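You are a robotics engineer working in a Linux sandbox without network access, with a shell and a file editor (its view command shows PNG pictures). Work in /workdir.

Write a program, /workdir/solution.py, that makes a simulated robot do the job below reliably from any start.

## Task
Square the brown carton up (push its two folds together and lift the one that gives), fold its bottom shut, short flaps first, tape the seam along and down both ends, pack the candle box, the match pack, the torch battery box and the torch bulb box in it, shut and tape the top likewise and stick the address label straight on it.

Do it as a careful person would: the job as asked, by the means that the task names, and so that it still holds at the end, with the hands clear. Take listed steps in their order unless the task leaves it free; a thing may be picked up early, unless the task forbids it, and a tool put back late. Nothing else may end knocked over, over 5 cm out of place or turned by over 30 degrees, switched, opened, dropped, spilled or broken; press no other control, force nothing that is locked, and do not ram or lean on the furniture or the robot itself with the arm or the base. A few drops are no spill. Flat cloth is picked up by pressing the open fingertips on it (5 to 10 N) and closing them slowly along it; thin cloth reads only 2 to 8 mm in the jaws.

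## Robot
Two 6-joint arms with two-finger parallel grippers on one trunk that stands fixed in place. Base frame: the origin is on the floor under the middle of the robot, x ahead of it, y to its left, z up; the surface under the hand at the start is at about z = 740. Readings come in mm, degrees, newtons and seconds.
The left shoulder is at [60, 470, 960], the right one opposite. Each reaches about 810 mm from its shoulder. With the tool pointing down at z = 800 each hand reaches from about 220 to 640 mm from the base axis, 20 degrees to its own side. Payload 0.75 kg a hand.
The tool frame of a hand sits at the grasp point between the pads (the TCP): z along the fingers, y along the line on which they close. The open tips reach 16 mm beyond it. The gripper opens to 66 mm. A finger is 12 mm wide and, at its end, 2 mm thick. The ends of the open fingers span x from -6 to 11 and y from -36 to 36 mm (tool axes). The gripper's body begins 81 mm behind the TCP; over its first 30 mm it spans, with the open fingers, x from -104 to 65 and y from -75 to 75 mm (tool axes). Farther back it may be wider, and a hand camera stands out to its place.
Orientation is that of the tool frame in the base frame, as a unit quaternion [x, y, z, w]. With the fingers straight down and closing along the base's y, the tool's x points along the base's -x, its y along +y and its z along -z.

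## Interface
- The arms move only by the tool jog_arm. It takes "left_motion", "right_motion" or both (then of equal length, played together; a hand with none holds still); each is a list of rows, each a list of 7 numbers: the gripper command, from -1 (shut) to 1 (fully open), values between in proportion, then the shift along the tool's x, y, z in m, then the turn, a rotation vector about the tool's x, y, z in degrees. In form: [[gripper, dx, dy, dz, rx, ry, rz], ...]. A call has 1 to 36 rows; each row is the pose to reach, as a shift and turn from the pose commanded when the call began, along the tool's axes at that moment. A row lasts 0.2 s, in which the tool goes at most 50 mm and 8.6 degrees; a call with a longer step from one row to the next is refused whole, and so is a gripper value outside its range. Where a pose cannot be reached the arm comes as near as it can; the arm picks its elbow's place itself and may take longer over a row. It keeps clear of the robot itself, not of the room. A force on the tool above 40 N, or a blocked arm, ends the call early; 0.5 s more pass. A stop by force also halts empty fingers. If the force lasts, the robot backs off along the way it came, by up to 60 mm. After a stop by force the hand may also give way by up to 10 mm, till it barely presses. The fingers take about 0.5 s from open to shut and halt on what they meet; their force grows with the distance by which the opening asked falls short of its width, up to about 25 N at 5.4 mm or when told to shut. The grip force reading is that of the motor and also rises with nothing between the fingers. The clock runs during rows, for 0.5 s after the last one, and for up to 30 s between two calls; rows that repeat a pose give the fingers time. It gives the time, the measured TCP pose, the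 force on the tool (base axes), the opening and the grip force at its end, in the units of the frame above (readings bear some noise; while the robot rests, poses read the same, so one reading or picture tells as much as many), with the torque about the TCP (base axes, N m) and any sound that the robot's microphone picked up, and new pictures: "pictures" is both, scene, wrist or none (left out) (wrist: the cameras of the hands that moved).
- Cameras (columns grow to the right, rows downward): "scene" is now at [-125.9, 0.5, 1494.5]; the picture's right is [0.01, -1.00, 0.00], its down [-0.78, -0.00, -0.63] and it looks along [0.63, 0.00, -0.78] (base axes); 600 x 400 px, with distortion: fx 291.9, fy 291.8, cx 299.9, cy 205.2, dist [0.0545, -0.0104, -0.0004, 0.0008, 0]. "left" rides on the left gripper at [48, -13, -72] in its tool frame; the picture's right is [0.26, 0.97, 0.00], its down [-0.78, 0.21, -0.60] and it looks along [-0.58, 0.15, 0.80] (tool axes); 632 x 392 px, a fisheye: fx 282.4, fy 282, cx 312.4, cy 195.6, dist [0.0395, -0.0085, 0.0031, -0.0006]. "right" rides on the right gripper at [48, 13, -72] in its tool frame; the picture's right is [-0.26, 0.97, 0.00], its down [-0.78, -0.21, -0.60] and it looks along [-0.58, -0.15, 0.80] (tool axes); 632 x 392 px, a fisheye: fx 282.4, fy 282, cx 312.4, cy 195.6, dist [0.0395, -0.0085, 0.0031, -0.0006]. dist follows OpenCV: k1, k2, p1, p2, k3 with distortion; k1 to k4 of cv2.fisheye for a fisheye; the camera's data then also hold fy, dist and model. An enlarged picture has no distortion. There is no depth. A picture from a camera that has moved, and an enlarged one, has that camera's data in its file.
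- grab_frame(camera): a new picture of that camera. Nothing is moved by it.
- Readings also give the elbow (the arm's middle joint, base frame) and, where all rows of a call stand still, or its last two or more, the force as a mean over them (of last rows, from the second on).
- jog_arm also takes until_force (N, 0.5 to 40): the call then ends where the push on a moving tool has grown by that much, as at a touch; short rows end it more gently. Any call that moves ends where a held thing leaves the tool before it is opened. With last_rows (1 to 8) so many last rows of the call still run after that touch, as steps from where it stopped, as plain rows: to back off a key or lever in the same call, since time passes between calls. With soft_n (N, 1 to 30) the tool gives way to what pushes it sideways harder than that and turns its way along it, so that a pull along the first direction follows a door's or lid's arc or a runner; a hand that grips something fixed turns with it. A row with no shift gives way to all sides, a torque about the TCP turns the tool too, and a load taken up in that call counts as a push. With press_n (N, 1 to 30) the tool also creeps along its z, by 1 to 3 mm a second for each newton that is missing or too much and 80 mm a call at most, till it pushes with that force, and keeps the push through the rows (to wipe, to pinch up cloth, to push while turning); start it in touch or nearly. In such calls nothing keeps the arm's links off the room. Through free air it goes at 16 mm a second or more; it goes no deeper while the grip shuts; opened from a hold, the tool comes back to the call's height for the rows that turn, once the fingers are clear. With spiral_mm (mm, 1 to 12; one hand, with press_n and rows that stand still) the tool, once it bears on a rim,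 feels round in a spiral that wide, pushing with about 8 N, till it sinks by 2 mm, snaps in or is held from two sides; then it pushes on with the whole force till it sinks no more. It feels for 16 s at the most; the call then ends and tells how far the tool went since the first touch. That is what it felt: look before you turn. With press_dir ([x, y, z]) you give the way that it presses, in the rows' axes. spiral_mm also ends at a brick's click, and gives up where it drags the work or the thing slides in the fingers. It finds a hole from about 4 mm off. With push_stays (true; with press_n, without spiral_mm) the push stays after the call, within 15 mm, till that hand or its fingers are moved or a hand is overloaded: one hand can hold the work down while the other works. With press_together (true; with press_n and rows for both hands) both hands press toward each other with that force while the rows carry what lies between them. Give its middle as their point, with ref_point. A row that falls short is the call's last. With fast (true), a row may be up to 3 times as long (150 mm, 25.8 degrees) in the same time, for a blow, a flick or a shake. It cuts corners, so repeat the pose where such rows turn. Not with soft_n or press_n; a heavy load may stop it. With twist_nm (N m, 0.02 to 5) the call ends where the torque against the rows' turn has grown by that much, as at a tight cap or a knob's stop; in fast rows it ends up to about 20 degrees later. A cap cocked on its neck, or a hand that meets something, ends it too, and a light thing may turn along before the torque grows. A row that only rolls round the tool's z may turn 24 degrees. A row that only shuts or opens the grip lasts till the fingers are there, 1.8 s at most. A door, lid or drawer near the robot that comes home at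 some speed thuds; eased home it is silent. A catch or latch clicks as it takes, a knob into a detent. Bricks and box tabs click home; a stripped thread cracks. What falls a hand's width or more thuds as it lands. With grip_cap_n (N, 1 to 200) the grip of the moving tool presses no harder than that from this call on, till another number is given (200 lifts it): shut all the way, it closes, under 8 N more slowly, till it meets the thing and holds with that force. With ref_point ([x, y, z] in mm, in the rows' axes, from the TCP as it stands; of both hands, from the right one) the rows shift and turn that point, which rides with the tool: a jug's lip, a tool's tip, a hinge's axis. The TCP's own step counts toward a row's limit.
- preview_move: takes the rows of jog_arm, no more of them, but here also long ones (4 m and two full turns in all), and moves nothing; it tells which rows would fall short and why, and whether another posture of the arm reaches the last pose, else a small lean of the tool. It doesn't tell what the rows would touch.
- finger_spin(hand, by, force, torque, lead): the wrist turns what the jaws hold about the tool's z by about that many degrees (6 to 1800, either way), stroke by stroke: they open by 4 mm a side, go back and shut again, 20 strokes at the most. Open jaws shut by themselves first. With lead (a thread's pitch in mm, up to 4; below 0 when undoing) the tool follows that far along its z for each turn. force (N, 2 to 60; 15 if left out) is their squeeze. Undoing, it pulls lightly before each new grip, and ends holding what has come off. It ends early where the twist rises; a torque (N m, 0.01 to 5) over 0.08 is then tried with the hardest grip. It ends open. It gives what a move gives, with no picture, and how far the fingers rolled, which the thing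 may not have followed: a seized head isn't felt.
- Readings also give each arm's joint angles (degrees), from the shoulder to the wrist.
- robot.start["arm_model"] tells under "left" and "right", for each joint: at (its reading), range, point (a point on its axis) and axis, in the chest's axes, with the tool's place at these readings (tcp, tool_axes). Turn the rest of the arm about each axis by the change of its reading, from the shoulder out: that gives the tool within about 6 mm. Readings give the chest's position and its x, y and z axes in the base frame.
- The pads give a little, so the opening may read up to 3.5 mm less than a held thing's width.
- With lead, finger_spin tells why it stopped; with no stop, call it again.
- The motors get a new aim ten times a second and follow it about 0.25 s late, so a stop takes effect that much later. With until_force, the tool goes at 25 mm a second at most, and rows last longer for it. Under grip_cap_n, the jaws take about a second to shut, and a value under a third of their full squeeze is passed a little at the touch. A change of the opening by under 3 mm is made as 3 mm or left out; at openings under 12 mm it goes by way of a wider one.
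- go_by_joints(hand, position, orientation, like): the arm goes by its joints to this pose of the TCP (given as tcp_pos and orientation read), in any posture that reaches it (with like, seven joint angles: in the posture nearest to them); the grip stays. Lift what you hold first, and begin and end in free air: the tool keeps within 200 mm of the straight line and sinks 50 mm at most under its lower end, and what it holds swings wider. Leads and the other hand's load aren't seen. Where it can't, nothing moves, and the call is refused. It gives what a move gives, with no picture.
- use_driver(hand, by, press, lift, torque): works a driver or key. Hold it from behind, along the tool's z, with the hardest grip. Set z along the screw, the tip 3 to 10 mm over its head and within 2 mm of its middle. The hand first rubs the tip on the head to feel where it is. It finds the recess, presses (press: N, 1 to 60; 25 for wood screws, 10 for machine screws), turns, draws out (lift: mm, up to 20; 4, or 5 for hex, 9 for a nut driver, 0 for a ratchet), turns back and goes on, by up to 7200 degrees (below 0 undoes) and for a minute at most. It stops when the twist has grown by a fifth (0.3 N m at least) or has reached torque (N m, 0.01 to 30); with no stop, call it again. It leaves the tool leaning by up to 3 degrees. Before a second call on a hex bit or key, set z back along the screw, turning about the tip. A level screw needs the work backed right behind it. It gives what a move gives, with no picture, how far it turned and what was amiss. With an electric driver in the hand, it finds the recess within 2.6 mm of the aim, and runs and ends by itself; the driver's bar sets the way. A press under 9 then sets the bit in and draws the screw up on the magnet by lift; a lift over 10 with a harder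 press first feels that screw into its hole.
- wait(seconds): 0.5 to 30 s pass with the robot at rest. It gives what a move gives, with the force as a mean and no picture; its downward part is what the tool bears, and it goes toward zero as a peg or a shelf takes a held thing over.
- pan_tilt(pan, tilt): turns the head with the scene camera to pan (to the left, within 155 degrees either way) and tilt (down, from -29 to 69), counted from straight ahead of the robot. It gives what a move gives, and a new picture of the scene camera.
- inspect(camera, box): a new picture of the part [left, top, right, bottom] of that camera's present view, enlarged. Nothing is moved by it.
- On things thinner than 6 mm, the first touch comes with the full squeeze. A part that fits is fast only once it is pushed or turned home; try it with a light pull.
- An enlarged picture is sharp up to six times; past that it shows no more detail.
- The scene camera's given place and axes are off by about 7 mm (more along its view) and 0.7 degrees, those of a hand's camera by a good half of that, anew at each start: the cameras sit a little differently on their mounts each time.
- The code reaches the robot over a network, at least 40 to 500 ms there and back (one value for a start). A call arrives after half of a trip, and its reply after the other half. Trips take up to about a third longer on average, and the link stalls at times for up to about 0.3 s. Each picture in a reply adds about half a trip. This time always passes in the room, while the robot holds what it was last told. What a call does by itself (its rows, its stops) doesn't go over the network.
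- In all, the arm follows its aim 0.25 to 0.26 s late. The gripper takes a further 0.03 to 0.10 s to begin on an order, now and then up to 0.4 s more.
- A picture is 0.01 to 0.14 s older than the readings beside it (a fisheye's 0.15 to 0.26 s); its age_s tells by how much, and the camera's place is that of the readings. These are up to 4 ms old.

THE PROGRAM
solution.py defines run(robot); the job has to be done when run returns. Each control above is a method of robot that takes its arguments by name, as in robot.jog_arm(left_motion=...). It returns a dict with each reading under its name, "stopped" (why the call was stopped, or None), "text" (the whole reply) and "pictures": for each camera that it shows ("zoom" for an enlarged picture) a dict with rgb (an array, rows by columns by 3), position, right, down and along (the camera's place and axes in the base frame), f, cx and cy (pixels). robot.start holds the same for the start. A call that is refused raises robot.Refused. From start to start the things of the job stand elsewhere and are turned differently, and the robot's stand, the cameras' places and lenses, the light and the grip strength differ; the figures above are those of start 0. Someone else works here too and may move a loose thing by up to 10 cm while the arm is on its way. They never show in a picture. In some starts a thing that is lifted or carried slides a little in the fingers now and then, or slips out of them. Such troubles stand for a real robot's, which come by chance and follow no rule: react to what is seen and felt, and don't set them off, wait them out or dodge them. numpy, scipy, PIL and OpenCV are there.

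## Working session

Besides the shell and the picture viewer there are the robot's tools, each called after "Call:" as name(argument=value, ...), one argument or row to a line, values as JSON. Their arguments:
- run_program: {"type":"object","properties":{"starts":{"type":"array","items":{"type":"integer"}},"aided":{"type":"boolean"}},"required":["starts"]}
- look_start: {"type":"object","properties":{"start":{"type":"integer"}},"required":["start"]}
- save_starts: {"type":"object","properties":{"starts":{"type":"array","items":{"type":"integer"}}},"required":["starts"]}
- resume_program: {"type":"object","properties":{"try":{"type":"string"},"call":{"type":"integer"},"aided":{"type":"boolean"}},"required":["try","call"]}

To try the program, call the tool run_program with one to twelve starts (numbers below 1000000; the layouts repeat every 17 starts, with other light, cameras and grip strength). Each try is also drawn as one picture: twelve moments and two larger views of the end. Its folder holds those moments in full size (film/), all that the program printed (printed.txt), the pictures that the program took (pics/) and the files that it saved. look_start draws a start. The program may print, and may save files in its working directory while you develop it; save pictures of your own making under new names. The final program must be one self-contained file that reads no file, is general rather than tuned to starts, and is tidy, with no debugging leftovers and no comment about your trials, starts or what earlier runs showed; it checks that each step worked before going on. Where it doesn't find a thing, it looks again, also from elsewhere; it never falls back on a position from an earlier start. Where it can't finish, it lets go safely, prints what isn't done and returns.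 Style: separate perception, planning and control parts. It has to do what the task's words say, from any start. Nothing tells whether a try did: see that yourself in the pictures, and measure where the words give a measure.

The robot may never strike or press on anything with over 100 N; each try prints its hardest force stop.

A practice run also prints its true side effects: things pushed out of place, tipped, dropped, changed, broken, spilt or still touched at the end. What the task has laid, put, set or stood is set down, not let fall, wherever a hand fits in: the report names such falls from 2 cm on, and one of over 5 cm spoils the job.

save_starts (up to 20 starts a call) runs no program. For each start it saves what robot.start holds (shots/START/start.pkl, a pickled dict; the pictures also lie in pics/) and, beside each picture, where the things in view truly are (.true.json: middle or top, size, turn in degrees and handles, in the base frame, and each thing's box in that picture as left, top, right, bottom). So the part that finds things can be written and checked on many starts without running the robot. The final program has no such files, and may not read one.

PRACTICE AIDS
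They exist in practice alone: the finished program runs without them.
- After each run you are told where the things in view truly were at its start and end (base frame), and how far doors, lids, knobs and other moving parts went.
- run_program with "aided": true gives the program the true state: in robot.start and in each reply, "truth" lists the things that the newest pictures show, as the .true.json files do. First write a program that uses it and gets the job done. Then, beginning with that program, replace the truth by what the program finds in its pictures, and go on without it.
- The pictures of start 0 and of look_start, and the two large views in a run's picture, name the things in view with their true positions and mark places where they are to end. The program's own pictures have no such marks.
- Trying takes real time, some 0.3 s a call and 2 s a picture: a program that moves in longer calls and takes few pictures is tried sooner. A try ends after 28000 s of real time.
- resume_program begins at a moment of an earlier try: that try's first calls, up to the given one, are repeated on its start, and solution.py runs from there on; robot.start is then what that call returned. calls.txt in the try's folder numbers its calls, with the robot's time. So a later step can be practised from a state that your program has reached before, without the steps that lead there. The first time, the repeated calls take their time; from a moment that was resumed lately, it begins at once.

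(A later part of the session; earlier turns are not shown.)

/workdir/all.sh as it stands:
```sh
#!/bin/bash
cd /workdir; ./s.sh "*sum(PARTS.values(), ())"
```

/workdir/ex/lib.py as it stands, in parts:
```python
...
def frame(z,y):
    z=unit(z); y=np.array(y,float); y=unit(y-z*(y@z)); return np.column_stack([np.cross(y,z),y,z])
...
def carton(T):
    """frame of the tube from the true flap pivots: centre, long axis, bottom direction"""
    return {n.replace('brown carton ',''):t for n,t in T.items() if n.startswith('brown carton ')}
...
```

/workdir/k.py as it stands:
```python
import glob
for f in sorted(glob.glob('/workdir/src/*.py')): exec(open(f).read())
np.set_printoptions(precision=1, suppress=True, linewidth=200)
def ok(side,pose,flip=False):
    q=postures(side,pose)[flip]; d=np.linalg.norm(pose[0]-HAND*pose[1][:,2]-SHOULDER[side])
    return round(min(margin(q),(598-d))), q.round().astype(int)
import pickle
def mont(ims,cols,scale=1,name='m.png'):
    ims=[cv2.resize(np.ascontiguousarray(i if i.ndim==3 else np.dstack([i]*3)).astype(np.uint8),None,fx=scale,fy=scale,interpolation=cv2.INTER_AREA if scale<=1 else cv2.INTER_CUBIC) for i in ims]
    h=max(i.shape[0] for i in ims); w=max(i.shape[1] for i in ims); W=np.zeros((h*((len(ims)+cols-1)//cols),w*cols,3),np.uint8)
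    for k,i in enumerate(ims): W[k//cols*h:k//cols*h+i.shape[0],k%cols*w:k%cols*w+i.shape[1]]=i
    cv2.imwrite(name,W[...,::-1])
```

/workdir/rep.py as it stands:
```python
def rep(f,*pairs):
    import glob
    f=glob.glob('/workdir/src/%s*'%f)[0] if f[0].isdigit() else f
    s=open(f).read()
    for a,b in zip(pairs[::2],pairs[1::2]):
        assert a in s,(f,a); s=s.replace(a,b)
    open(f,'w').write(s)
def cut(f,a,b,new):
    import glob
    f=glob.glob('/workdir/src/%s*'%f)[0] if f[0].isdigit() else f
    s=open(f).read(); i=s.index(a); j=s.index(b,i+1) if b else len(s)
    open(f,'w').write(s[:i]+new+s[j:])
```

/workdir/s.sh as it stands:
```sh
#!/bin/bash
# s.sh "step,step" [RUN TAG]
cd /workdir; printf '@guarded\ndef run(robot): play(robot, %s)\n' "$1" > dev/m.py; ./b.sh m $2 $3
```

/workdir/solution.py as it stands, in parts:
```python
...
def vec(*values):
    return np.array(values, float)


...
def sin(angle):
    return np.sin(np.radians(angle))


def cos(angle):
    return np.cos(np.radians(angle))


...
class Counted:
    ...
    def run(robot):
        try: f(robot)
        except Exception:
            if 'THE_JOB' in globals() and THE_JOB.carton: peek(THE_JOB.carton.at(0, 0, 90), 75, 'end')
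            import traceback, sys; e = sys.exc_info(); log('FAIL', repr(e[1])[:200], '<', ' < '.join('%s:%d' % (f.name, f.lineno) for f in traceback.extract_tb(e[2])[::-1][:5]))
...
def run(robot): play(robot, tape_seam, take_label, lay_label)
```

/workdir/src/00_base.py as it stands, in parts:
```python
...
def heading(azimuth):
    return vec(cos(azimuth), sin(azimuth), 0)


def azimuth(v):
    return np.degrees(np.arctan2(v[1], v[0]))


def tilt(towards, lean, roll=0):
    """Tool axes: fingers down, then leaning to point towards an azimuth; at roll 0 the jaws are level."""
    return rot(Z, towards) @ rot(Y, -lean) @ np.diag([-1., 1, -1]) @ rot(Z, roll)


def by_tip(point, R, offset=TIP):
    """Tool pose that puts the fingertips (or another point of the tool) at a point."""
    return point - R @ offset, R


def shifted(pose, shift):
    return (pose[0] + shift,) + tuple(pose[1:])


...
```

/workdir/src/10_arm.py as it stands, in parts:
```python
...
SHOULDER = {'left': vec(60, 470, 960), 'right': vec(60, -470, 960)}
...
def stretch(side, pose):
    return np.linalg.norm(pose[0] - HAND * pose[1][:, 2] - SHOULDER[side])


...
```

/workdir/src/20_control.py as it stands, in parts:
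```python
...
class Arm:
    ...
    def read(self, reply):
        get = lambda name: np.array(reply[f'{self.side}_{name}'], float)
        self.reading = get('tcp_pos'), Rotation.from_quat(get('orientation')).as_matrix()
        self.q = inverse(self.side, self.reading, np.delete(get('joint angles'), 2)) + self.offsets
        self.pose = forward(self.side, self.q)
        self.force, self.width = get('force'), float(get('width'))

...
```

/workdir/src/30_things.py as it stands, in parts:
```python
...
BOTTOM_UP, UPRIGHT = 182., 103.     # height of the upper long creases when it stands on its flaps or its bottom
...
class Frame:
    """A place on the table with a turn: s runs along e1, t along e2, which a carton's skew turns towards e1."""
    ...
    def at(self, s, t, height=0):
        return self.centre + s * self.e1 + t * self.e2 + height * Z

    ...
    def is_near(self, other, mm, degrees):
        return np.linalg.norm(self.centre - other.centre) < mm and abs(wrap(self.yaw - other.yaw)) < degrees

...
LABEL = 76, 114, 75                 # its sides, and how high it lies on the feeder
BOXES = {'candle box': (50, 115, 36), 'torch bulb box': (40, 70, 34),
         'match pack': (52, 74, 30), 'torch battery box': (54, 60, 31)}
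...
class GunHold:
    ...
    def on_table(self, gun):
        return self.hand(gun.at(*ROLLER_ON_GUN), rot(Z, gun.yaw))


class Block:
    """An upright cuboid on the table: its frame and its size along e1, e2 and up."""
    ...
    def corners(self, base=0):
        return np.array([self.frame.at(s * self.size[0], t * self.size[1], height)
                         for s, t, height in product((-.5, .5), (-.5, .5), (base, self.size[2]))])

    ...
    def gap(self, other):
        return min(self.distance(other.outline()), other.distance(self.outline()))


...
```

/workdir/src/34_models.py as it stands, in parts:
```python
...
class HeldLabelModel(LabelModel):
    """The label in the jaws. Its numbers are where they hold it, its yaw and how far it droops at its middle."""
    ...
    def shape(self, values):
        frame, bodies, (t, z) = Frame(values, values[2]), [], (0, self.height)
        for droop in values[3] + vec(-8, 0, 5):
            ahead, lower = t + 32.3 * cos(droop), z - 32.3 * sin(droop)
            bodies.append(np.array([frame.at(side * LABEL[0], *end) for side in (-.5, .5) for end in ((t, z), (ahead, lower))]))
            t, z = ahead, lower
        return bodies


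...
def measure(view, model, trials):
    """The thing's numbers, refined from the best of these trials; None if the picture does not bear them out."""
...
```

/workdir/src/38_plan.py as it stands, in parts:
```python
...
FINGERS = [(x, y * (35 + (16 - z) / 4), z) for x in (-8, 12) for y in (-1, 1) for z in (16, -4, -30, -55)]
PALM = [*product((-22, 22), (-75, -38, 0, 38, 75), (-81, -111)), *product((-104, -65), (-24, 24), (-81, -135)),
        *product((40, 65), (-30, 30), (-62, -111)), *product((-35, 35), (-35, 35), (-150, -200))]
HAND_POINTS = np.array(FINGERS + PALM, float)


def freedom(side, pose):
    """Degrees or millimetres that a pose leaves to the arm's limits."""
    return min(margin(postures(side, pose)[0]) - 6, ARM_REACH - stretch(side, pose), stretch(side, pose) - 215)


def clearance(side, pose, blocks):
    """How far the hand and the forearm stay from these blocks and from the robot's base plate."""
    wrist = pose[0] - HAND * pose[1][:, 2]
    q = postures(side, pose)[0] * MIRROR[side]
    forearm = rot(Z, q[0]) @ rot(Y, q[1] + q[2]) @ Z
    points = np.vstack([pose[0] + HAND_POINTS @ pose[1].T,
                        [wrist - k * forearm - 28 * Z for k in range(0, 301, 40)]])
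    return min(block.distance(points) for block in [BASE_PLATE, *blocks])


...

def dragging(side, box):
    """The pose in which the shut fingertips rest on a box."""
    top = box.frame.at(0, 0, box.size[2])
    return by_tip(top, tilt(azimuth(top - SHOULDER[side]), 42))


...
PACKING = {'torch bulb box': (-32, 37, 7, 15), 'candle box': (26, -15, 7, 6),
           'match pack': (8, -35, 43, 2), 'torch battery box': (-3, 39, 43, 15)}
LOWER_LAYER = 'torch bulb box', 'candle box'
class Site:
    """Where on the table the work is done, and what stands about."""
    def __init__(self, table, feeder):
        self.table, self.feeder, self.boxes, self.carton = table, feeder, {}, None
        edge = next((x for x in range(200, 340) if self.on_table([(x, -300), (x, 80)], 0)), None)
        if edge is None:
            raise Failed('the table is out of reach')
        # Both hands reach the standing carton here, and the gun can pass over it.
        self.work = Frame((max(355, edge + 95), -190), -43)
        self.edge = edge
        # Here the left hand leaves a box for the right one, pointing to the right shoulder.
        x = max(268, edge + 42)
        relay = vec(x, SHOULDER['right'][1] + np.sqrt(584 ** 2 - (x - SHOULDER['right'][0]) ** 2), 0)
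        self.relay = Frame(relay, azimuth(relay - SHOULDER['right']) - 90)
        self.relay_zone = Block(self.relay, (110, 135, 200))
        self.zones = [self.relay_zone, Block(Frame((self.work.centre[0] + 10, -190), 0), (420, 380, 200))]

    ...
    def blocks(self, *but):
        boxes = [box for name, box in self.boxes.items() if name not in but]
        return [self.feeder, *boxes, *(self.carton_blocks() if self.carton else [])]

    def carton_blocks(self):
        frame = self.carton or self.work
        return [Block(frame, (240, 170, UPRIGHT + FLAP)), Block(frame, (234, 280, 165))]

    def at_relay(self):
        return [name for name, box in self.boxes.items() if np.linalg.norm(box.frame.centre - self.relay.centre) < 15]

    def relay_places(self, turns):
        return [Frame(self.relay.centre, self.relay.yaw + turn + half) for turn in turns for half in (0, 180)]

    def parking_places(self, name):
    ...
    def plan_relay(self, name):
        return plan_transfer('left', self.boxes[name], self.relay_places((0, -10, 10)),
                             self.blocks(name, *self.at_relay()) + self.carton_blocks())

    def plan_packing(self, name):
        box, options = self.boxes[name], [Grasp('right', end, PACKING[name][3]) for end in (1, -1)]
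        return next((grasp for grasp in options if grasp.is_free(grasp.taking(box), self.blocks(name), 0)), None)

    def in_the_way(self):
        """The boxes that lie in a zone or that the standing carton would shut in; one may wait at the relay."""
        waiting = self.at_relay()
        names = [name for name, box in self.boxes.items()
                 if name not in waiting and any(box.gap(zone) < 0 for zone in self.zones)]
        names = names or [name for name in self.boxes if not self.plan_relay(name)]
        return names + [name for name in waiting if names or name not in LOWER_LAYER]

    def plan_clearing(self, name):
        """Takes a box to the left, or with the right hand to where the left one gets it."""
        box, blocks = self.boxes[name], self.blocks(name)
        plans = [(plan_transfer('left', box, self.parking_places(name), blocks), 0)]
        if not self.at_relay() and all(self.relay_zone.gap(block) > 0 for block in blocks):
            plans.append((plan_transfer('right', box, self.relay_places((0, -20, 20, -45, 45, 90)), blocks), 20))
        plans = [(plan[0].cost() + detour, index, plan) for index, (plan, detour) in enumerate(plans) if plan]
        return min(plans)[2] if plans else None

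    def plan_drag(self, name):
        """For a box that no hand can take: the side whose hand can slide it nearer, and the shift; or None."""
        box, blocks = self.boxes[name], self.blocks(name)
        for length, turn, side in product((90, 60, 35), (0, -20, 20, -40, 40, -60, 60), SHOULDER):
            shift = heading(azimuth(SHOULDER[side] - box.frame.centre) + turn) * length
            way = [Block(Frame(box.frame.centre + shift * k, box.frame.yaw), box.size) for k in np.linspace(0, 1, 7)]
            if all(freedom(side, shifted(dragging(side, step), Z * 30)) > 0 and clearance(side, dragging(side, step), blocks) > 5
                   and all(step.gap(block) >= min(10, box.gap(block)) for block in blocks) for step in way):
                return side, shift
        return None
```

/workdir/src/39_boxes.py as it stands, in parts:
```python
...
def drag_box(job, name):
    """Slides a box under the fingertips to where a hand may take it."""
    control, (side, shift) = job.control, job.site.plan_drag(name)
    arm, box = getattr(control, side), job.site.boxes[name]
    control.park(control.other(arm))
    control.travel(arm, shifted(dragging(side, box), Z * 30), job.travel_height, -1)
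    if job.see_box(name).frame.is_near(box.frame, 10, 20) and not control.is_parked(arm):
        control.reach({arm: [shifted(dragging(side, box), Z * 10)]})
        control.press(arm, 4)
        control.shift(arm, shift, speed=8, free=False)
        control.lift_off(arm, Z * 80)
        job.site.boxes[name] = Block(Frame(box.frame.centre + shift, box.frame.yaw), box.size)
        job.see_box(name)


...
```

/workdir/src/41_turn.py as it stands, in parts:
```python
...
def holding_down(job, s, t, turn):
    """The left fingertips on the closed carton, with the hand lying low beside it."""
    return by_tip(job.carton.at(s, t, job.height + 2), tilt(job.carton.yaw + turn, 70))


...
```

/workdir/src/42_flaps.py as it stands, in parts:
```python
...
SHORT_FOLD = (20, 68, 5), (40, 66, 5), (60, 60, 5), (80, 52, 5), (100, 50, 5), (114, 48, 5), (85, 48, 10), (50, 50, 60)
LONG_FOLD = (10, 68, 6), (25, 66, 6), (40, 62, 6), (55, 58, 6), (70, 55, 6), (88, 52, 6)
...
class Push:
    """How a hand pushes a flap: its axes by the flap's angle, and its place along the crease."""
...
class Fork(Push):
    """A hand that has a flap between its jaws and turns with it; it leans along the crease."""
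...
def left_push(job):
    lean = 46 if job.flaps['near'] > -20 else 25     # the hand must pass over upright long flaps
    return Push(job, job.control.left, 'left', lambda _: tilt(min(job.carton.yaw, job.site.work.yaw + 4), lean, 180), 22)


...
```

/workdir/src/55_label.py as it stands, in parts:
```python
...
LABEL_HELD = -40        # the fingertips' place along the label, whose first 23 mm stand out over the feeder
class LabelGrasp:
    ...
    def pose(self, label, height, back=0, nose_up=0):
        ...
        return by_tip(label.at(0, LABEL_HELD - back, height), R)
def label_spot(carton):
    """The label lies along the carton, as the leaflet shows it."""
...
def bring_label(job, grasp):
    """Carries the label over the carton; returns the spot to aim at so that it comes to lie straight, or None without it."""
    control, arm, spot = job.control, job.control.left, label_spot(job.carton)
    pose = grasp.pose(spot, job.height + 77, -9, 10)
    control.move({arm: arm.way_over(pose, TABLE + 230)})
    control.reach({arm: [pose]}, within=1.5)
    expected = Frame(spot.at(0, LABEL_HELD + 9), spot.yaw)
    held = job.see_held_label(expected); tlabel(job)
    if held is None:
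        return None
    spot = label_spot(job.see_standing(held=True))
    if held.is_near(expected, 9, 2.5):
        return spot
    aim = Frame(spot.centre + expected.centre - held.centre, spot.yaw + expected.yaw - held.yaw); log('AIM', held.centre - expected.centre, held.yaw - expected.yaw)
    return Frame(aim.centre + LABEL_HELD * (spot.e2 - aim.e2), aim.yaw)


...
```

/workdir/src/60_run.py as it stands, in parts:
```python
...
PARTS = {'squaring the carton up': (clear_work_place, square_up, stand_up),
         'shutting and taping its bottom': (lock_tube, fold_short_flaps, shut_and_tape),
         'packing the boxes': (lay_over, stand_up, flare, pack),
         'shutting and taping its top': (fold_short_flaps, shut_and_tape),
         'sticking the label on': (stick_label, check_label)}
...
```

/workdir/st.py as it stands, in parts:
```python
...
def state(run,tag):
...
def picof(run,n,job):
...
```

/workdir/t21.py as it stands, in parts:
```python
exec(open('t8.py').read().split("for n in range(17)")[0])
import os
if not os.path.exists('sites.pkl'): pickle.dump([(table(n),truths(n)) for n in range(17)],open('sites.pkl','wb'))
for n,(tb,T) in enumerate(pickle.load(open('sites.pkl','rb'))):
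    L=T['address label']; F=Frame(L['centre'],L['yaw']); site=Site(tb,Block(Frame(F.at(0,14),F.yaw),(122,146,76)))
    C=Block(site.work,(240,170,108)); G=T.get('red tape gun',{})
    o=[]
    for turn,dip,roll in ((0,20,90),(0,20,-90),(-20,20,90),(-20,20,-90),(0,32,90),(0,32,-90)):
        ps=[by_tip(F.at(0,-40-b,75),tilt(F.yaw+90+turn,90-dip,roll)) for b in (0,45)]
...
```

View /workdir/m.png

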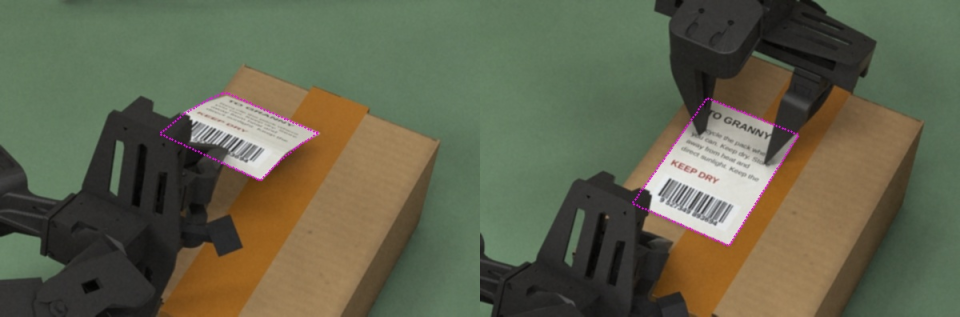

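```bash
cd /workdir && python3 - <<'E'
from rep import *
rep('34','''[], (0, self.height)
        for droop in values[3] + vec(-8, 0, 5):
            ahead, lower = t + 32.3 * cos(droop), z - 32.3 * sin(droop)''','''[], (-16, self.height + 5)
        for droop in values[3] + vec(-8, 2, 5):
            ahead, lower = t + LABEL[1] / 3 * cos(droop), z - LABEL[1] / 3 * sin(droop)''')
rep('55','held.is_near(expected, 9, 2.5)','held.is_near(expected, 10, 3)')
E
python3 - <<'E'
exec(open('st.py').read())
job=state('103_start11','take_label')
class R: n=1; truth={}
RB=R
def log(*a): print(*a)
v=picof('103_start11',955,job); spot=label_spot(Frame((350,-196),-42)); e=Frame(spot.at(0,LABEL_HELD+9),spot.yaw)
m=HeldLabelModel(180); val=vec(*e.centre[:2],e.yaw,27); print(val)
for d in ((0,0,0,0),(5,0,8,0),(0,0,-15,0)): print(measure(v,m,[val+d+(0,0,t,0) for t in (0,-12,12)]))
E
rm -f s000?.jpg
cat > t8.py <<'E'
exec(open('k.py').read())
import time,sys,pickle
rng=np.random.default_rng(int(sys.argv[1]) if len(sys.argv)>1 else 0)
S=pickle.load(open('sites.pkl','rb'))
def nm(k): return k.split()[-2][:4]
def aside(site,names,o):
    k=next((k for k in names if site.plan_clearing(k)),None)
    if k is None:
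        k=next((k for k in names if k not in site.at_relay() and site.plan_drag(k)),None)
        if k is None: o.append('STUCK %s'%[(nm(k),site.boxes[k].frame.centre[:2].round(),round(site.boxes[k].frame.yaw)) for k in names]); return False
        sd,sh=site.plan_drag(k); site.boxes[k].frame.centre+=sh; o.append('DRAG %s %s%s'%(nm(k),sd[0],sh[:2].round())); return True
    g,pl=site.plan_clearing(k); site.boxes[k]=Block(pl,BOXES[k]); o.append('%s:%s%d/%d/%d>%d,%d'%(nm(k),g.side[0],g.lean,g.turn,g.cant,*pl.centre[:2])); return True
for n in ([int(a) for a in sys.argv[2:]] or range(17)):
    table,T=S[n]; L=T['address label']; F=Frame(L['centre'],L['yaw']); t0=time.time()
    site=Site(np.float32(table),Block(Frame(F.at(0,14),F.yaw),(122,146,76)))
    for k in BOXES:
        if k in T: site.boxes[k]=Block(Frame(T[k]['centre']+rng.normal(0,2,3),T[k]['yaw']),BOXES[k])
    o=['e%d n%d'%(site.edge,len(site.boxes))]
    for _ in range(12):
        names=sorted(site.in_the_way(),key=lambda k:-site.boxes[k].frame.centre[1])
        if not names or not aside(site,names,o): break
    else: o.append('ENDLESS')
    o.append('|'); site.carton=Frame(site.work.centre+rng.normal(0,5,3),site.work.yaw+rng.normal(0,2))
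    for k in sorted(PACKING,key=lambda k:(k not in LOWER_LAYER,k not in site.at_relay())):
        if k not in site.boxes: continue
        for _ in range(5):
            if site.plan_packing(k): break
            p=site.plan_relay(k)
            if p: site.boxes[k]=Block(Frame(p[1].centre+rng.normal(0,2,3),p[1].yaw),BOXES[k]); o.append(nm(k))
            elif not aside(site,[k],o): break
        else: o.append('NORIGHT')
        del site.boxes[k]
    print(n,' '.join(o),'%.0fs'%(time.time()-t0),flush=True)
E
python3 t8.py | cut -c1-260
```

```text
[ 345.7 -154.4 -132.    27. ]
   #1 see address label (345,-154,-132,28) q0.99 0.01 | None
[ 345.4 -153.8 -132.2   28.2]
   #1 see address label (345,-154,-132,28) q0.99 0.01 | None
[ 345.4 -153.9 -132.1   28.3]
   #1 see address label (345,-154,-132,28) q0.99 0.01 | None
[ 345.4 -153.8 -132.3   28.2]
0 e227 n4 batt:l12/0/0>360,280 matc:l12/0/0>460,280 bulb:r12/0/0>269,75 | cand matc batt 1s
1 e244 n4 matc:l12/0/0>300,380 cand:l12/0/0>440,380 STUCK [('bulb', array([572.,  69.]), 169)] | STUCK [('bulb', array([572.,  69.]), 169)] cand matc batt 3s
2 e269 n4 batt:l12/0/0>320,380 cand:l12/0/0>460,380 bulb:r22/0/0>311,57 | cand matc batt 2s
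3 e245 n4 bulb:l12/0/0>300,300 cand:r22/0/0>287,68 | bulb matc batt 0s
4 e253 n4 matc:l12/0/0>320,220 cand:l22/0/0>460,220 bulb:r12/0/0>295,64 | cand matc batt 2s
5 e224 n4 matc:l12/0/0>280,320 cand:l12/0/0>420,320 bulb:r12/0/0>268,75 | cand matc batt 1s
6 e289 n4 matc:l12/0/0>360,340 bulb:l42/0/0>460,340 cand:l12/0/0>540,320 | bulb bulb bulb bulb bulb NORIGHT cand matc batt batt batt batt batt NORIGHT 1s
7 e231 n4 cand:l12/0/0>320,320 matc:r22/0/0>273,73 matc:l12/0/0>460,320 | bulb cand matc batt 1s
8 e235 n4 batt:l12/0/0>300,260 matc:l12/0/0>460,260 cand:r22/0/-12>277,72 | bulb matc batt 2s
9 e256 n4 matc:l12/0/0>320,280 cand:r12/0/0>298,63 cand:l12/0/0>460,280 bulb:r12/0/0>298,63 | cand matc batt 1s
10 e240 n4 cand:l12/0/0>320,380 | bulb cand matc batt 0s
11 e215 n4 matc:l12/0/0>280,320 cand:l12/0/0>420,320 bulb:r32/0/0>268,75 | cand matc batt 1s
12 e220 n4 | bulb cand matc batt 0s
13 e211 n4 batt:l12/0/0>280,280 matc:l12/0/0>400,280 bulb:r12/11/-12>268,75 bulb:l12/0/0>520,300 cand:l32/0/0>520,220 | bulb cand matc batt 2s
14 e288 n4 matc:l12/0/0>340,300 cand:r12/0/0>330,47 cand:l12/0/0>480,300 bulb:r42/22/0>330,47 | cand matc batt 2s
15 e206 n4 bulb:l12/0/0>420,380 | bulb cand matc batt 0s
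16 e243 n4 cand:l12/0/0>440,360 matc:l12/0/0>560,360 | bulb cand matc batt 1s
```

```bash
cd /workdir && (for s in 1 2 3; do python3 t8.py $s; done > /tmp/a.txt & for s in 4 5 6; do python3 t8.py $s; done > /tmp/b.txt; wait); cat /tmp/a.txt /tmp/b.txt | grep -E "STUCK|NORIGHT|DRAG|ENDLESS" | sed -E 's/[a-z]+:[lr][-0-9\/>,]+ //g' | sort -n | cut -c1-200; python3 - <<'E'
exec(open('k.py').read())
import pickle
S=pickle.load(open('sites.pkl','rb'))
ims=[]
for n in (1,3,6,14):
    table,T=S[n]; L=T['address label']; F=Frame(L['centre'],L['yaw']); site=Site(np.float32(table),Block(Frame(F.at(0,14),F.yaw),(122,146,76)))
    im=np.full((330,450,3),255,np.uint8); P=lambda p:np.int32([(450-p[1])/2,(760-p[0])/2])
    def dr(b,c): cv2.polylines(im,[cv2.convexHull(np.array([P(p) for p in b.corners()]))],True,c,1)
    cv2.polylines(im,[np.array([P(p) for p in table])],True,(0,0,0),1); dr(site.feeder,(0,0,0))
    for z in site.zones: dr(z,(200,200,200))
    for z in site.carton_blocks(): dr(z,(160,100,40))
    for k,c in zip(BOXES,((0,0,255),(0,160,0),(220,180,0),(255,0,0))): dr(Block(Frame(T[k]['centre'],T[k]['yaw']),BOXES[k]),c)
    ims.append(im)
mont(ims,4,.7)
E
```

```text
1 e244 n4 STUCK [('bulb', array([570.,  66.]), 169)] | STUCK [('bulb', array([570.,  66.]), 169)] cand matc batt 3s
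1 e244 n4 STUCK [('bulb', array([571.,  69.]), 169)] | STUCK [('bulb', array([571.,  69.]), 169)] cand matc batt 3s
1 e244 n4 STUCK [('bulb', array([573.,  69.]), 169)] | STUCK [('bulb', array([573.,  69.]), 169)] cand matc batt 3s
1 e244 n4 STUCK [('bulb', array([573.,  71.]), 169)] | STUCK [('bulb', array([573.,  71.]), 169)] cand matc batt 3s
1 e244 n4 STUCK [('bulb', array([575.,  65.]), 169)] | STUCK [('bulb', array([575.,  65.]), 169)] cand matc batt 3s
1 e244 n4 STUCK [('bulb', array([575.,  70.]), 169)] | STUCK [('bulb', array([575.,  70.]), 169)] cand matc batt 3s
2 e269 n4 | bulb cand matc batt batt batt batt batt NORIGHT 2s
6 e289 n4 | bulb bulb bulb bulb bulb NORIGHT cand cand cand cand cand NORIGHT matc batt batt batt batt batt NORIGHT 1s
6 e289 n4 | bulb bulb bulb bulb bulb NORIGHT cand cand cand matc batt batt batt batt 1s
13 e211 n4 STUCK [('bulb', array([538., -47.]), 79)] | STUCK [('bulb', array([538., -47.]), 79)] cand matc batt 3s
13 e211 n4 STUCK [('bulb', array([539., -47.]), 79)] | STUCK [('bulb', array([539., -47.]), 79)] cand matc batt 3s
14 e288 n4 | bulb bulb bulb bulb bulb NORIGHT cand cand cand cand cand NORIGHT matc batt batt batt batt batt NORIGHT 2s
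14 e288 n4 | cand cand matc batt batt batt batt batt NORIGHT 2s
14 e288 n4 | cand matc batt batt batt batt batt NORIGHT 2s
14 e288 n4 | cand matc batt batt batt batt batt NORIGHT 2s
```

View /workdir/m.png

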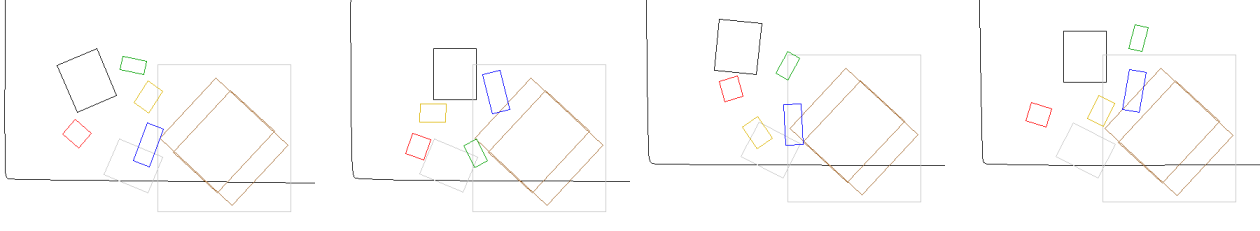

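```bash
cd /workdir && python3 - <<'E'
from rep import *
rep('38','''def dragging(side, box):
    """The pose in which the shut fingertips rest on a box."""
    top = box.frame.at(0, 0, box.size[2])
    return by_tip(top, tilt(azimuth(top - SHOULDER[side]), 42))
''','''def dragging(side, lean, box):
    """The pose in which the shut fingertips rest on a box."""
    top = box.frame.at(0, 0, box.size[2])
    return by_tip(top, tilt(azimuth(top - SHOULDER[side]), lean))
''','''        x = max(268, edge + 42)
        relay = vec(x, SHOULDER['right'][1] + np.sqrt(584 ** 2 - (x - SHOULDER['right'][0]) ** 2), 0)
        self.relay = Frame(relay, azimuth(relay - SHOULDER['right']) - 90)
        self.relay_zone = Block(self.relay, (110, 135, 200))
''','''        yaw = -np.degrees(np.arcsin((max(268, edge + 40) - SHOULDER['right'][0]) / 585))
        line = Frame(SHOULDER['right'], yaw)
        self.relay = {name: Frame(line.at(0, 578 + 170 * sin(lean)), yaw) for name, (*_, lean) in PACKING.items()}
        self.relay_zone = Block(Frame(line.at(0, 598), yaw), (110, 138, 200))
''','''np.linalg.norm(box.frame.centre - self.relay.centre) < 15]

    def relay_places(self, turns):
        return [Frame(self.relay.centre, self.relay.yaw + turn + half) for turn in turns for half in (0, 180)]
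''','''box.frame.is_near(self.relay[name], 15, 181)]

    def relay_places(self, name, turns):
        return [Frame(self.relay[name].centre, self.relay[name].yaw + turn + half) for turn in turns for half in (0, 180)]
''','self.relay_places((0, -10, 10))','self.relay_places(name, (0, -10, 10))','self.relay_places((0, -20,','self.relay_places(name, (0, -20,',
'''the side whose hand can slide it nearer, and the shift; or None."""''','''the side and lean of a hand that can slide it nearer, and the shift; or None."""''',
'''        for length, turn, side in product((90, 60, 35), (0, -20, 20, -40, 40, -60, 60), SHOULDER):''',
'''        for length, turn, side, lean in product((90, 60, 35), (0, -20, 20, -40, 40, -60, 60), SHOULDER, (22, 35, 48)):''',
'''            if all(freedom(side, shifted(dragging(side, step), Z * 30)) > 0 and clearance(side, dragging(side, step), blocks) > 5
                   and all(step.gap(block) >= min(10, box.gap(block)) for block in blocks) for step in way):
                return side, shift''','''            poses = [dragging(side, lean, step) for step in way]
            if (all(freedom(side, shifted(pose, Z * 30)) > 0 and clearance(side, pose, blocks) > 5 for pose in poses)
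                    and all(step.gap(block) >= min(10, box.gap(block)) for step, block in product(way, blocks))):
                return side, lean, shift''')
rep('39','control, (side, shift) = job','control, (side, lean, shift) = job','dragging(side, box), Z * 30','dragging(side, lean, box), Z * 30','dragging(side, box), Z * 10','dragging(side, lean, box), Z * 10')
E
cat > t8.sh <<'E'
cd /workdir; (for s in 1 2 3; do python3 t8.py $s $@; done > /tmp/a.txt & for s in 4 5 6; do python3 t8.py $s $@; done > /tmp/b.txt; wait); cat /tmp/a.txt /tmp/b.txt | grep -E "STUCK|NORIGHT|DRAG|ENDLESS" | sort -n | cut -c1-220
E
bash t8.sh
```

```text
Traceback (most recent call last):
  File "/workdir/t8.py", line 21, in <module>
    if not names or not aside(site,names,o): break
                        ~~~~~^^^^^^^^^^^^^^
  File "/workdir/t8.py", line 11, in aside
    sd,sh=site.plan_drag(k); site.boxes[k].frame.centre+=sh; o.append('DRAG %s %s%s'%(nm(k),sd[0],sh[:2].round())); return True
    ^^^^^
ValueError: too many values to unpack (expected 2)
Traceback (most recent call last):
  File "/workdir/t8.py", line 21, in <module>
    if not names or not aside(site,names,o): break
                        ~~~~~^^^^^^^^^^^^^^
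  File "/workdir/t8.py", line 11, in aside
    sd,sh=site.plan_drag(k); site.boxes[k].frame.centre+=sh; o.append('DRAG %s %s%s'%(nm(k),sd[0],sh[:2].round())); return True
    ^^^^^
ValueError: too many values to unpack (expected 2)
Traceback (most recent call last):
  File "/workdir/t8.py", line 21, in <module>
    if not names or not aside(site,names,o): break
                        ~~~~~^^^^^^^^^^^^^^
  File "/workdir/t8.py", line 11, in aside
    sd,sh=site.plan_drag(k); site.boxes[k].frame.centre+=sh; o.append('DRAG %s %s%s'%(nm(k),sd[0],sh[:2].round())); return True
    ^^^^^
ValueError: too many values to unpack (expected 2)
Traceback (most recent call last):
  File "/workdir/t8.py", line 21, in <module>
    if not names or not aside(site,names,o): break
                        ~~~~~^^^^^^^^^^^^^^
  File "/workdir/t8.py", line 11, in aside
    sd,sh=site.plan_drag(k); site.boxes[k].frame.centre+=sh; o.append('DRAG %s %s%s'%(nm(k),sd[0],sh[:2].round())); return True
    ^^^^^
ValueError: too many values to unpack (expected 2)
Traceback (most recent call last):
  File "/workdir/t8.py", line 21, in <module>
    if not names or not aside(site,names,o): break
                        ~~~~~^^^^^^^^^^^^^^
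  File "/workdir/t8.py", line 11, in aside
    sd,sh=site.plan_drag(k); site.boxes[k].frame.centre+=sh; o.append('DRAG %s %s%s'%(nm(k),sd[0],sh[:2].round())); return True
    ^^^^^
ValueError: too many values to unpack (expected 2)
Traceback (most recent call last):
  File "/workdir/t8.py", line 21, in <module>
    if not names or not aside(site,names,o): break
                        ~~~~~^^^^^^^^^^^^^^
  File "/workdir/t8.py", line 11, in aside
    sd,sh=site.plan_drag(k); site.boxes[k].frame.centre+=sh; o.append('DRAG %s %s%s'%(nm(k),sd[0],sh[:2].round())); return True
    ^^^^^
ValueError: too many values to unpack (expected 2)
```

```bash
cd /workdir && sed -i "s/sd,sh=site.plan_drag/sd,ln,sh=site.plan_drag/; s/(nm(k),sd\[0\],sh/(nm(k),sd[0]+str(ln),sh/" t8.py && bash t8.sh 2>&1 | tail -30
```

```text
1 e244 n4 cand:l12/0/0>320,380 matc:l12/0/0>460,380 DRAG bulb l22[-83. -34.] bulb:l12/11/0>560,380 | bulb cand matc batt 4s
1 e244 n4 cand:l12/0/0>320,380 matc:l12/0/0>460,380 DRAG bulb l22[-83. -34.] bulb:l12/11/0>560,380 | bulb cand matc batt 4s
1 e244 n4 cand:l12/0/0>320,380 matc:l12/0/0>460,380 DRAG bulb l22[-90.  -3.] | bulb cand matc batt 2s
1 e244 n4 cand:l12/0/0>320,380 matc:l12/0/0>460,380 DRAG bulb r48[-62. -65.] bulb:l22/0/-12>560,380 | bulb cand matc batt 4s
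1 e244 n4 matc:l12/0/0>300,380 cand:l12/0/0>440,380 DRAG bulb l22[-83. -34.] bulb:l12/11/0>560,380 | bulb cand matc batt 4s
1 e244 n4 matc:l12/0/0>300,380 cand:l12/0/0>440,380 DRAG bulb l22[-84. -34.] bulb:l12/11/0>560,380 | bulb cand matc batt 4s
3 e245 n4 batt:l12/0/0>300,300 bulb:l12/0/0>400,300 cand:r22/0/0>289,79 cand:l12/0/0>540,300 DRAG matc l22[-66.  62.] | bulb cand matc batt 2s
13 e211 n4 batt:l12/0/0>280,280 matc:l12/0/0>400,280 cand:l22/0/0>540,280 STUCK [('bulb', array([537., -47.]), 79)] | STUCK [('bulb', array([537., -47.]), 79)] cand matc batt 3s
```

```bash
cd /workdir && python3 - <<'E'
exec(open('k.py').read())
import pickle
S=pickle.load(open('sites.pkl','rb'))
table,T=S[13]; L=T['address label']; F=Frame(L['centre'],L['yaw']); site=Site(np.float32(table),Block(Frame(F.at(0,14),F.yaw),(122,146,76)))
print(T['label feeder'],T['torch bulb box'])
k='torch bulb box'; b=site.boxes[k]=Block(Frame((537,-47),79),BOXES[k]); print(b.gap(site.feeder))
for side in SHOULDER:
  for lean in (22,35,48):
    p=dragging(side,lean,b); print(side,lean,freedom(side,shifted(p,Z*30)),clearance(side,p,[site.feeder]))
print(site.plan_drag(k))
E
grep "^13" /tmp/a.txt /tmp/b.txt | cut -c1-200
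```

```text
{'name': 'label feeder', 'centre': [511.0, 50.0, 777.0], 'size': [120.0, 118.0, 75.0], 'yaw': -90.0, 'tilt': 0, 'foot_top_z': [740.0, 815.0], 'box': [170, 171, 218, 216]} {'name': 'torch bulb box', 'centre': [538.0, -49.0, 757.0], 'size': [40.0, 70.0, 34.0], 'yaw': 79.0, 'tilt': 0, 'foot_top_z': [740.0, 774.0], 'box': [214, 171, 229, 193]}
9.170956804566849
left 22 -34.561348872301096 -3.1043571659088087
left 35 3.307649892466543 -13.954667817399013
left 48 9.842227938554856 -36.254364296346125
right 22 11.810011578151915 3.354098678097813
right 35 18.87945789651377 4.106714739216926
right 48 21.37343911116494 5.15185638229471
('right', 48, array([  7. , -34.3,   0. ]))
/tmp/a.txt:13 e211 n4 batt:l12/0/0>280,280 matc:l12/0/0>400,280 bulb:r12/11/-12>281,111 bulb:l12/0/0>520,300 cand:l32/0/0>520,220 | bulb cand matc batt 2s
/tmp/a.txt:13 e211 n4 batt:l12/0/0>280,280 matc:l12/0/0>400,280 bulb:r32/22/-12>281,111 bulb:l12/0/0>520,300 cand:l32/0/0>520,220 | bulb cand matc batt 2s
/tmp/a.txt:13 e211 n4 batt:l12/0/0>280,280 matc:l12/0/0>400,280 bulb:r12/11/-12>281,111 bulb:l12/0/0>520,300 cand:l22/-11/0>520,220 | bulb cand matc batt 2s
/tmp/b.txt:13 e211 n4 batt:l12/0/0>280,280 matc:l12/0/0>400,280 cand:l22/0/0>540,280 STUCK [('bulb', array([537., -47.]), 79)] | STUCK [('bulb', array([537., -47.]), 79)] cand matc batt 3s
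/tmp/b.txt:13 e211 n4 batt:l12/0/0>280,280 matc:l12/0/0>400,280 bulb:r22/22/-12>281,111 bulb:l12/0/0>520,300 cand:l22/0/0>520,220 | bulb cand matc batt 2s
/tmp/b.txt:13 e211 n4 batt:l12/0/0>280,280 matc:l12/0/0>400,280 bulb:r22/22/-12>281,111 bulb:l12/0/0>520,300 cand:l32/0/0>520,220 | bulb cand matc batt 2s
```

```bash
cd /workdir && python3 - <<'E'
from rep import *
rep('38','''HAND_POINTS = np.array(FINGERS + PALM, float)
''','''OPEN_HAND, SHUT_HAND = np.array(FINGERS + PALM, float), np.array(PALM + [(0, -40, -50), (0, 40, -50)], float)
''','def clearance(side, pose, blocks):','def clearance(side, pose, blocks, hand=OPEN_HAND):','pose[0] + HAND_POINTS @','pose[0] + hand @',
'''            if (all(freedom(side, shifted(pose, Z * 30)) > 0 and clearance(side, pose, blocks) > 5 for pose in poses)
''','''            if (all(freedom(side, shifted(pose, Z * 30)) > 0 and clearance(side, pose, blocks, SHUT_HAND) > 5 for pose in poses)
''')
s=open('t8.py').read()
s=s.replace("for n in ([int","""import os
def someone(site,k,o):
    for _ in range(50):
        b=site.boxes[k]; nb=Block(Frame(b.frame.centre+heading(rng.uniform(0,360))*rng.uniform(50,100),b.frame.yaw),b.size)
        if site.on_table(nb.corners(),5) and all(nb.gap(x)>8 for x in site.blocks(k)): site.boxes[k]=nb; o.append('MOVED %s%s'%(nm(k),nb.frame.centre[:2].round())); return
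M=os.environ.get('M','')
for n in ([int""").replace("    for _ in range(12):","    if M=='1': someone(site,rng.choice(list(BOXES)),o)\n    for _ in range(12):").replace("        for _ in range(5):\n","        for _ in range(7):\n            if M=='2' and k==mk and _==mi: someone(site,k,o)\n").replace("    o.append('|');","    mk=rng.choice(list(BOXES)); mi=rng.integers(2); o.append('|');")
open('t8.py','w').write(s)
E
sed -i 's/STUCK|NORIGHT|DRAG|ENDLESS/STUCK|NORIGHT|ENDLESS/' t8.sh; bash t8.sh 2>&1 | tail; echo M1; M=1 bash t8.sh 2>&1 | tail -12; echo M2; M=2 bash t8.sh 2>&1 | tail -12
```

```text
M1
6 e289 n4 MOVED bulb[496.  28.] matc:l12/0/0>360,340 bulb:l12/11/0>520,360 cand:l12/0/0>480,280 | bulb cand cand cand cand cand cand cand NORIGHT matc batt 1s
14 e288 n4 MOVED bulb[ 732. -146.] matc:l12/0/0>340,300 cand:r12/0/0>332,59 cand:l12/0/0>480,300 STUCK [('bulb', array([ 732., -146.]), 76)] | STUCK [('bulb', array([ 732., -146.]), 76)] cand matc batt 2s
14 e288 n4 MOVED bulb[696. -48.] matc:l12/0/0>340,300 cand:r12/0/0>332,59 cand:l12/0/0>480,300 STUCK [('bulb', array([696., -48.]), 76)] | STUCK [('bulb', array([696., -48.]), 76)] cand matc batt 2s
M2
6 e289 n4 matc:l12/0/0>360,340 bulb:l42/0/0>460,340 cand:l12/0/0>540,320 | bulb bulb bulb bulb MOVED cand[536. 261.] cand cand cand cand cand cand cand NORIGHT matc batt batt batt batt 1s
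```

```bash
cd /workdir && sed -i 's/max(268, edge + 40)/max(268, edge + 28)/' src/38_plan.py && M=2 bash t8.sh 2 6 14 6 14 6 14 2>&1 | tail -5; grep -c "bulb bulb\|cand cand\|batt batt" /tmp/a.txt; python3 - <<'E'
exec(open('st.py').read())
job=state('102_start11','flare'); L,R=job.control.left,job.control.right
for w in ((355,-190,-43),(384,-190,-43),(384,-205,-43),(384,-180,-43)):
  o=[]
  for h in (BOTTOM_UP,UPRIGHT):
    job.height=h; job.carton=job.site.work=Frame(w,w[2]); job.flaps['near']=0 if h>150 else -40
    lp=left_push(job); sec=Push(job,L,'far',lambda _: tilt(job.carton.yaw - 20, 52), -35)
    P={'short':[lp.pose(*s) for s in SHORT_FOLD],'long':[sec.pose(*s) for s in LONG_FOLD]+[sec.pose(90,82,0)],'fork':[Fork(job,L,'far',46,-46).pose(a,r) for a in (0,-40) for r in (56,110)],'hold':[shifted(holding_down(job,*a),Z*u) for a in ((-60,-50,-22),(5,54,-47)) for u in (0,50)],'flare':[Fork(job,L,'far',45,-25).pose(a,54) for a in (0,-40,-78)]}
    o.append({k:round(max(stretch('left',p) for p in v)) for k,v in P.items()})
  print(w,o)
E
```

```text
0
(355, -190, -43) [{'short': 531, 'long': 532, 'fork': 554, 'hold': 547, 'flare': 556}, {'short': 578, 'long': 523, 'fork': 528, 'hold': 541, 'flare': 537}]
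(384, -190, -43) [{'short': 540, 'long': 543, 'fork': 566, 'hold': 565, 'flare': 568}, {'short': 588, 'long': 535, 'fork': 539, 'hold': 559, 'flare': 550}]
(384, -205, -43) [{'short': 553, 'long': 556, 'fork': 578, 'hold': 576, 'flare': 581}, {'short': 602, 'long': 548, 'fork': 552, 'hold': 570, 'flare': 563}]
(384, -180, -43) [{'short': 531, 'long': 534, 'fork': 558, 'hold': 557, 'flare': 560}, {'short': 579, 'long': 526, 'fork': 531, 'hold': 552, 'flare': 541}]
```

```bash
cd /workdir
./all.sh; python3 -m pyflakes solution.py 2>/dev/null | grep -v "redefinition\|imported" | head
```

```text
(no output)
```

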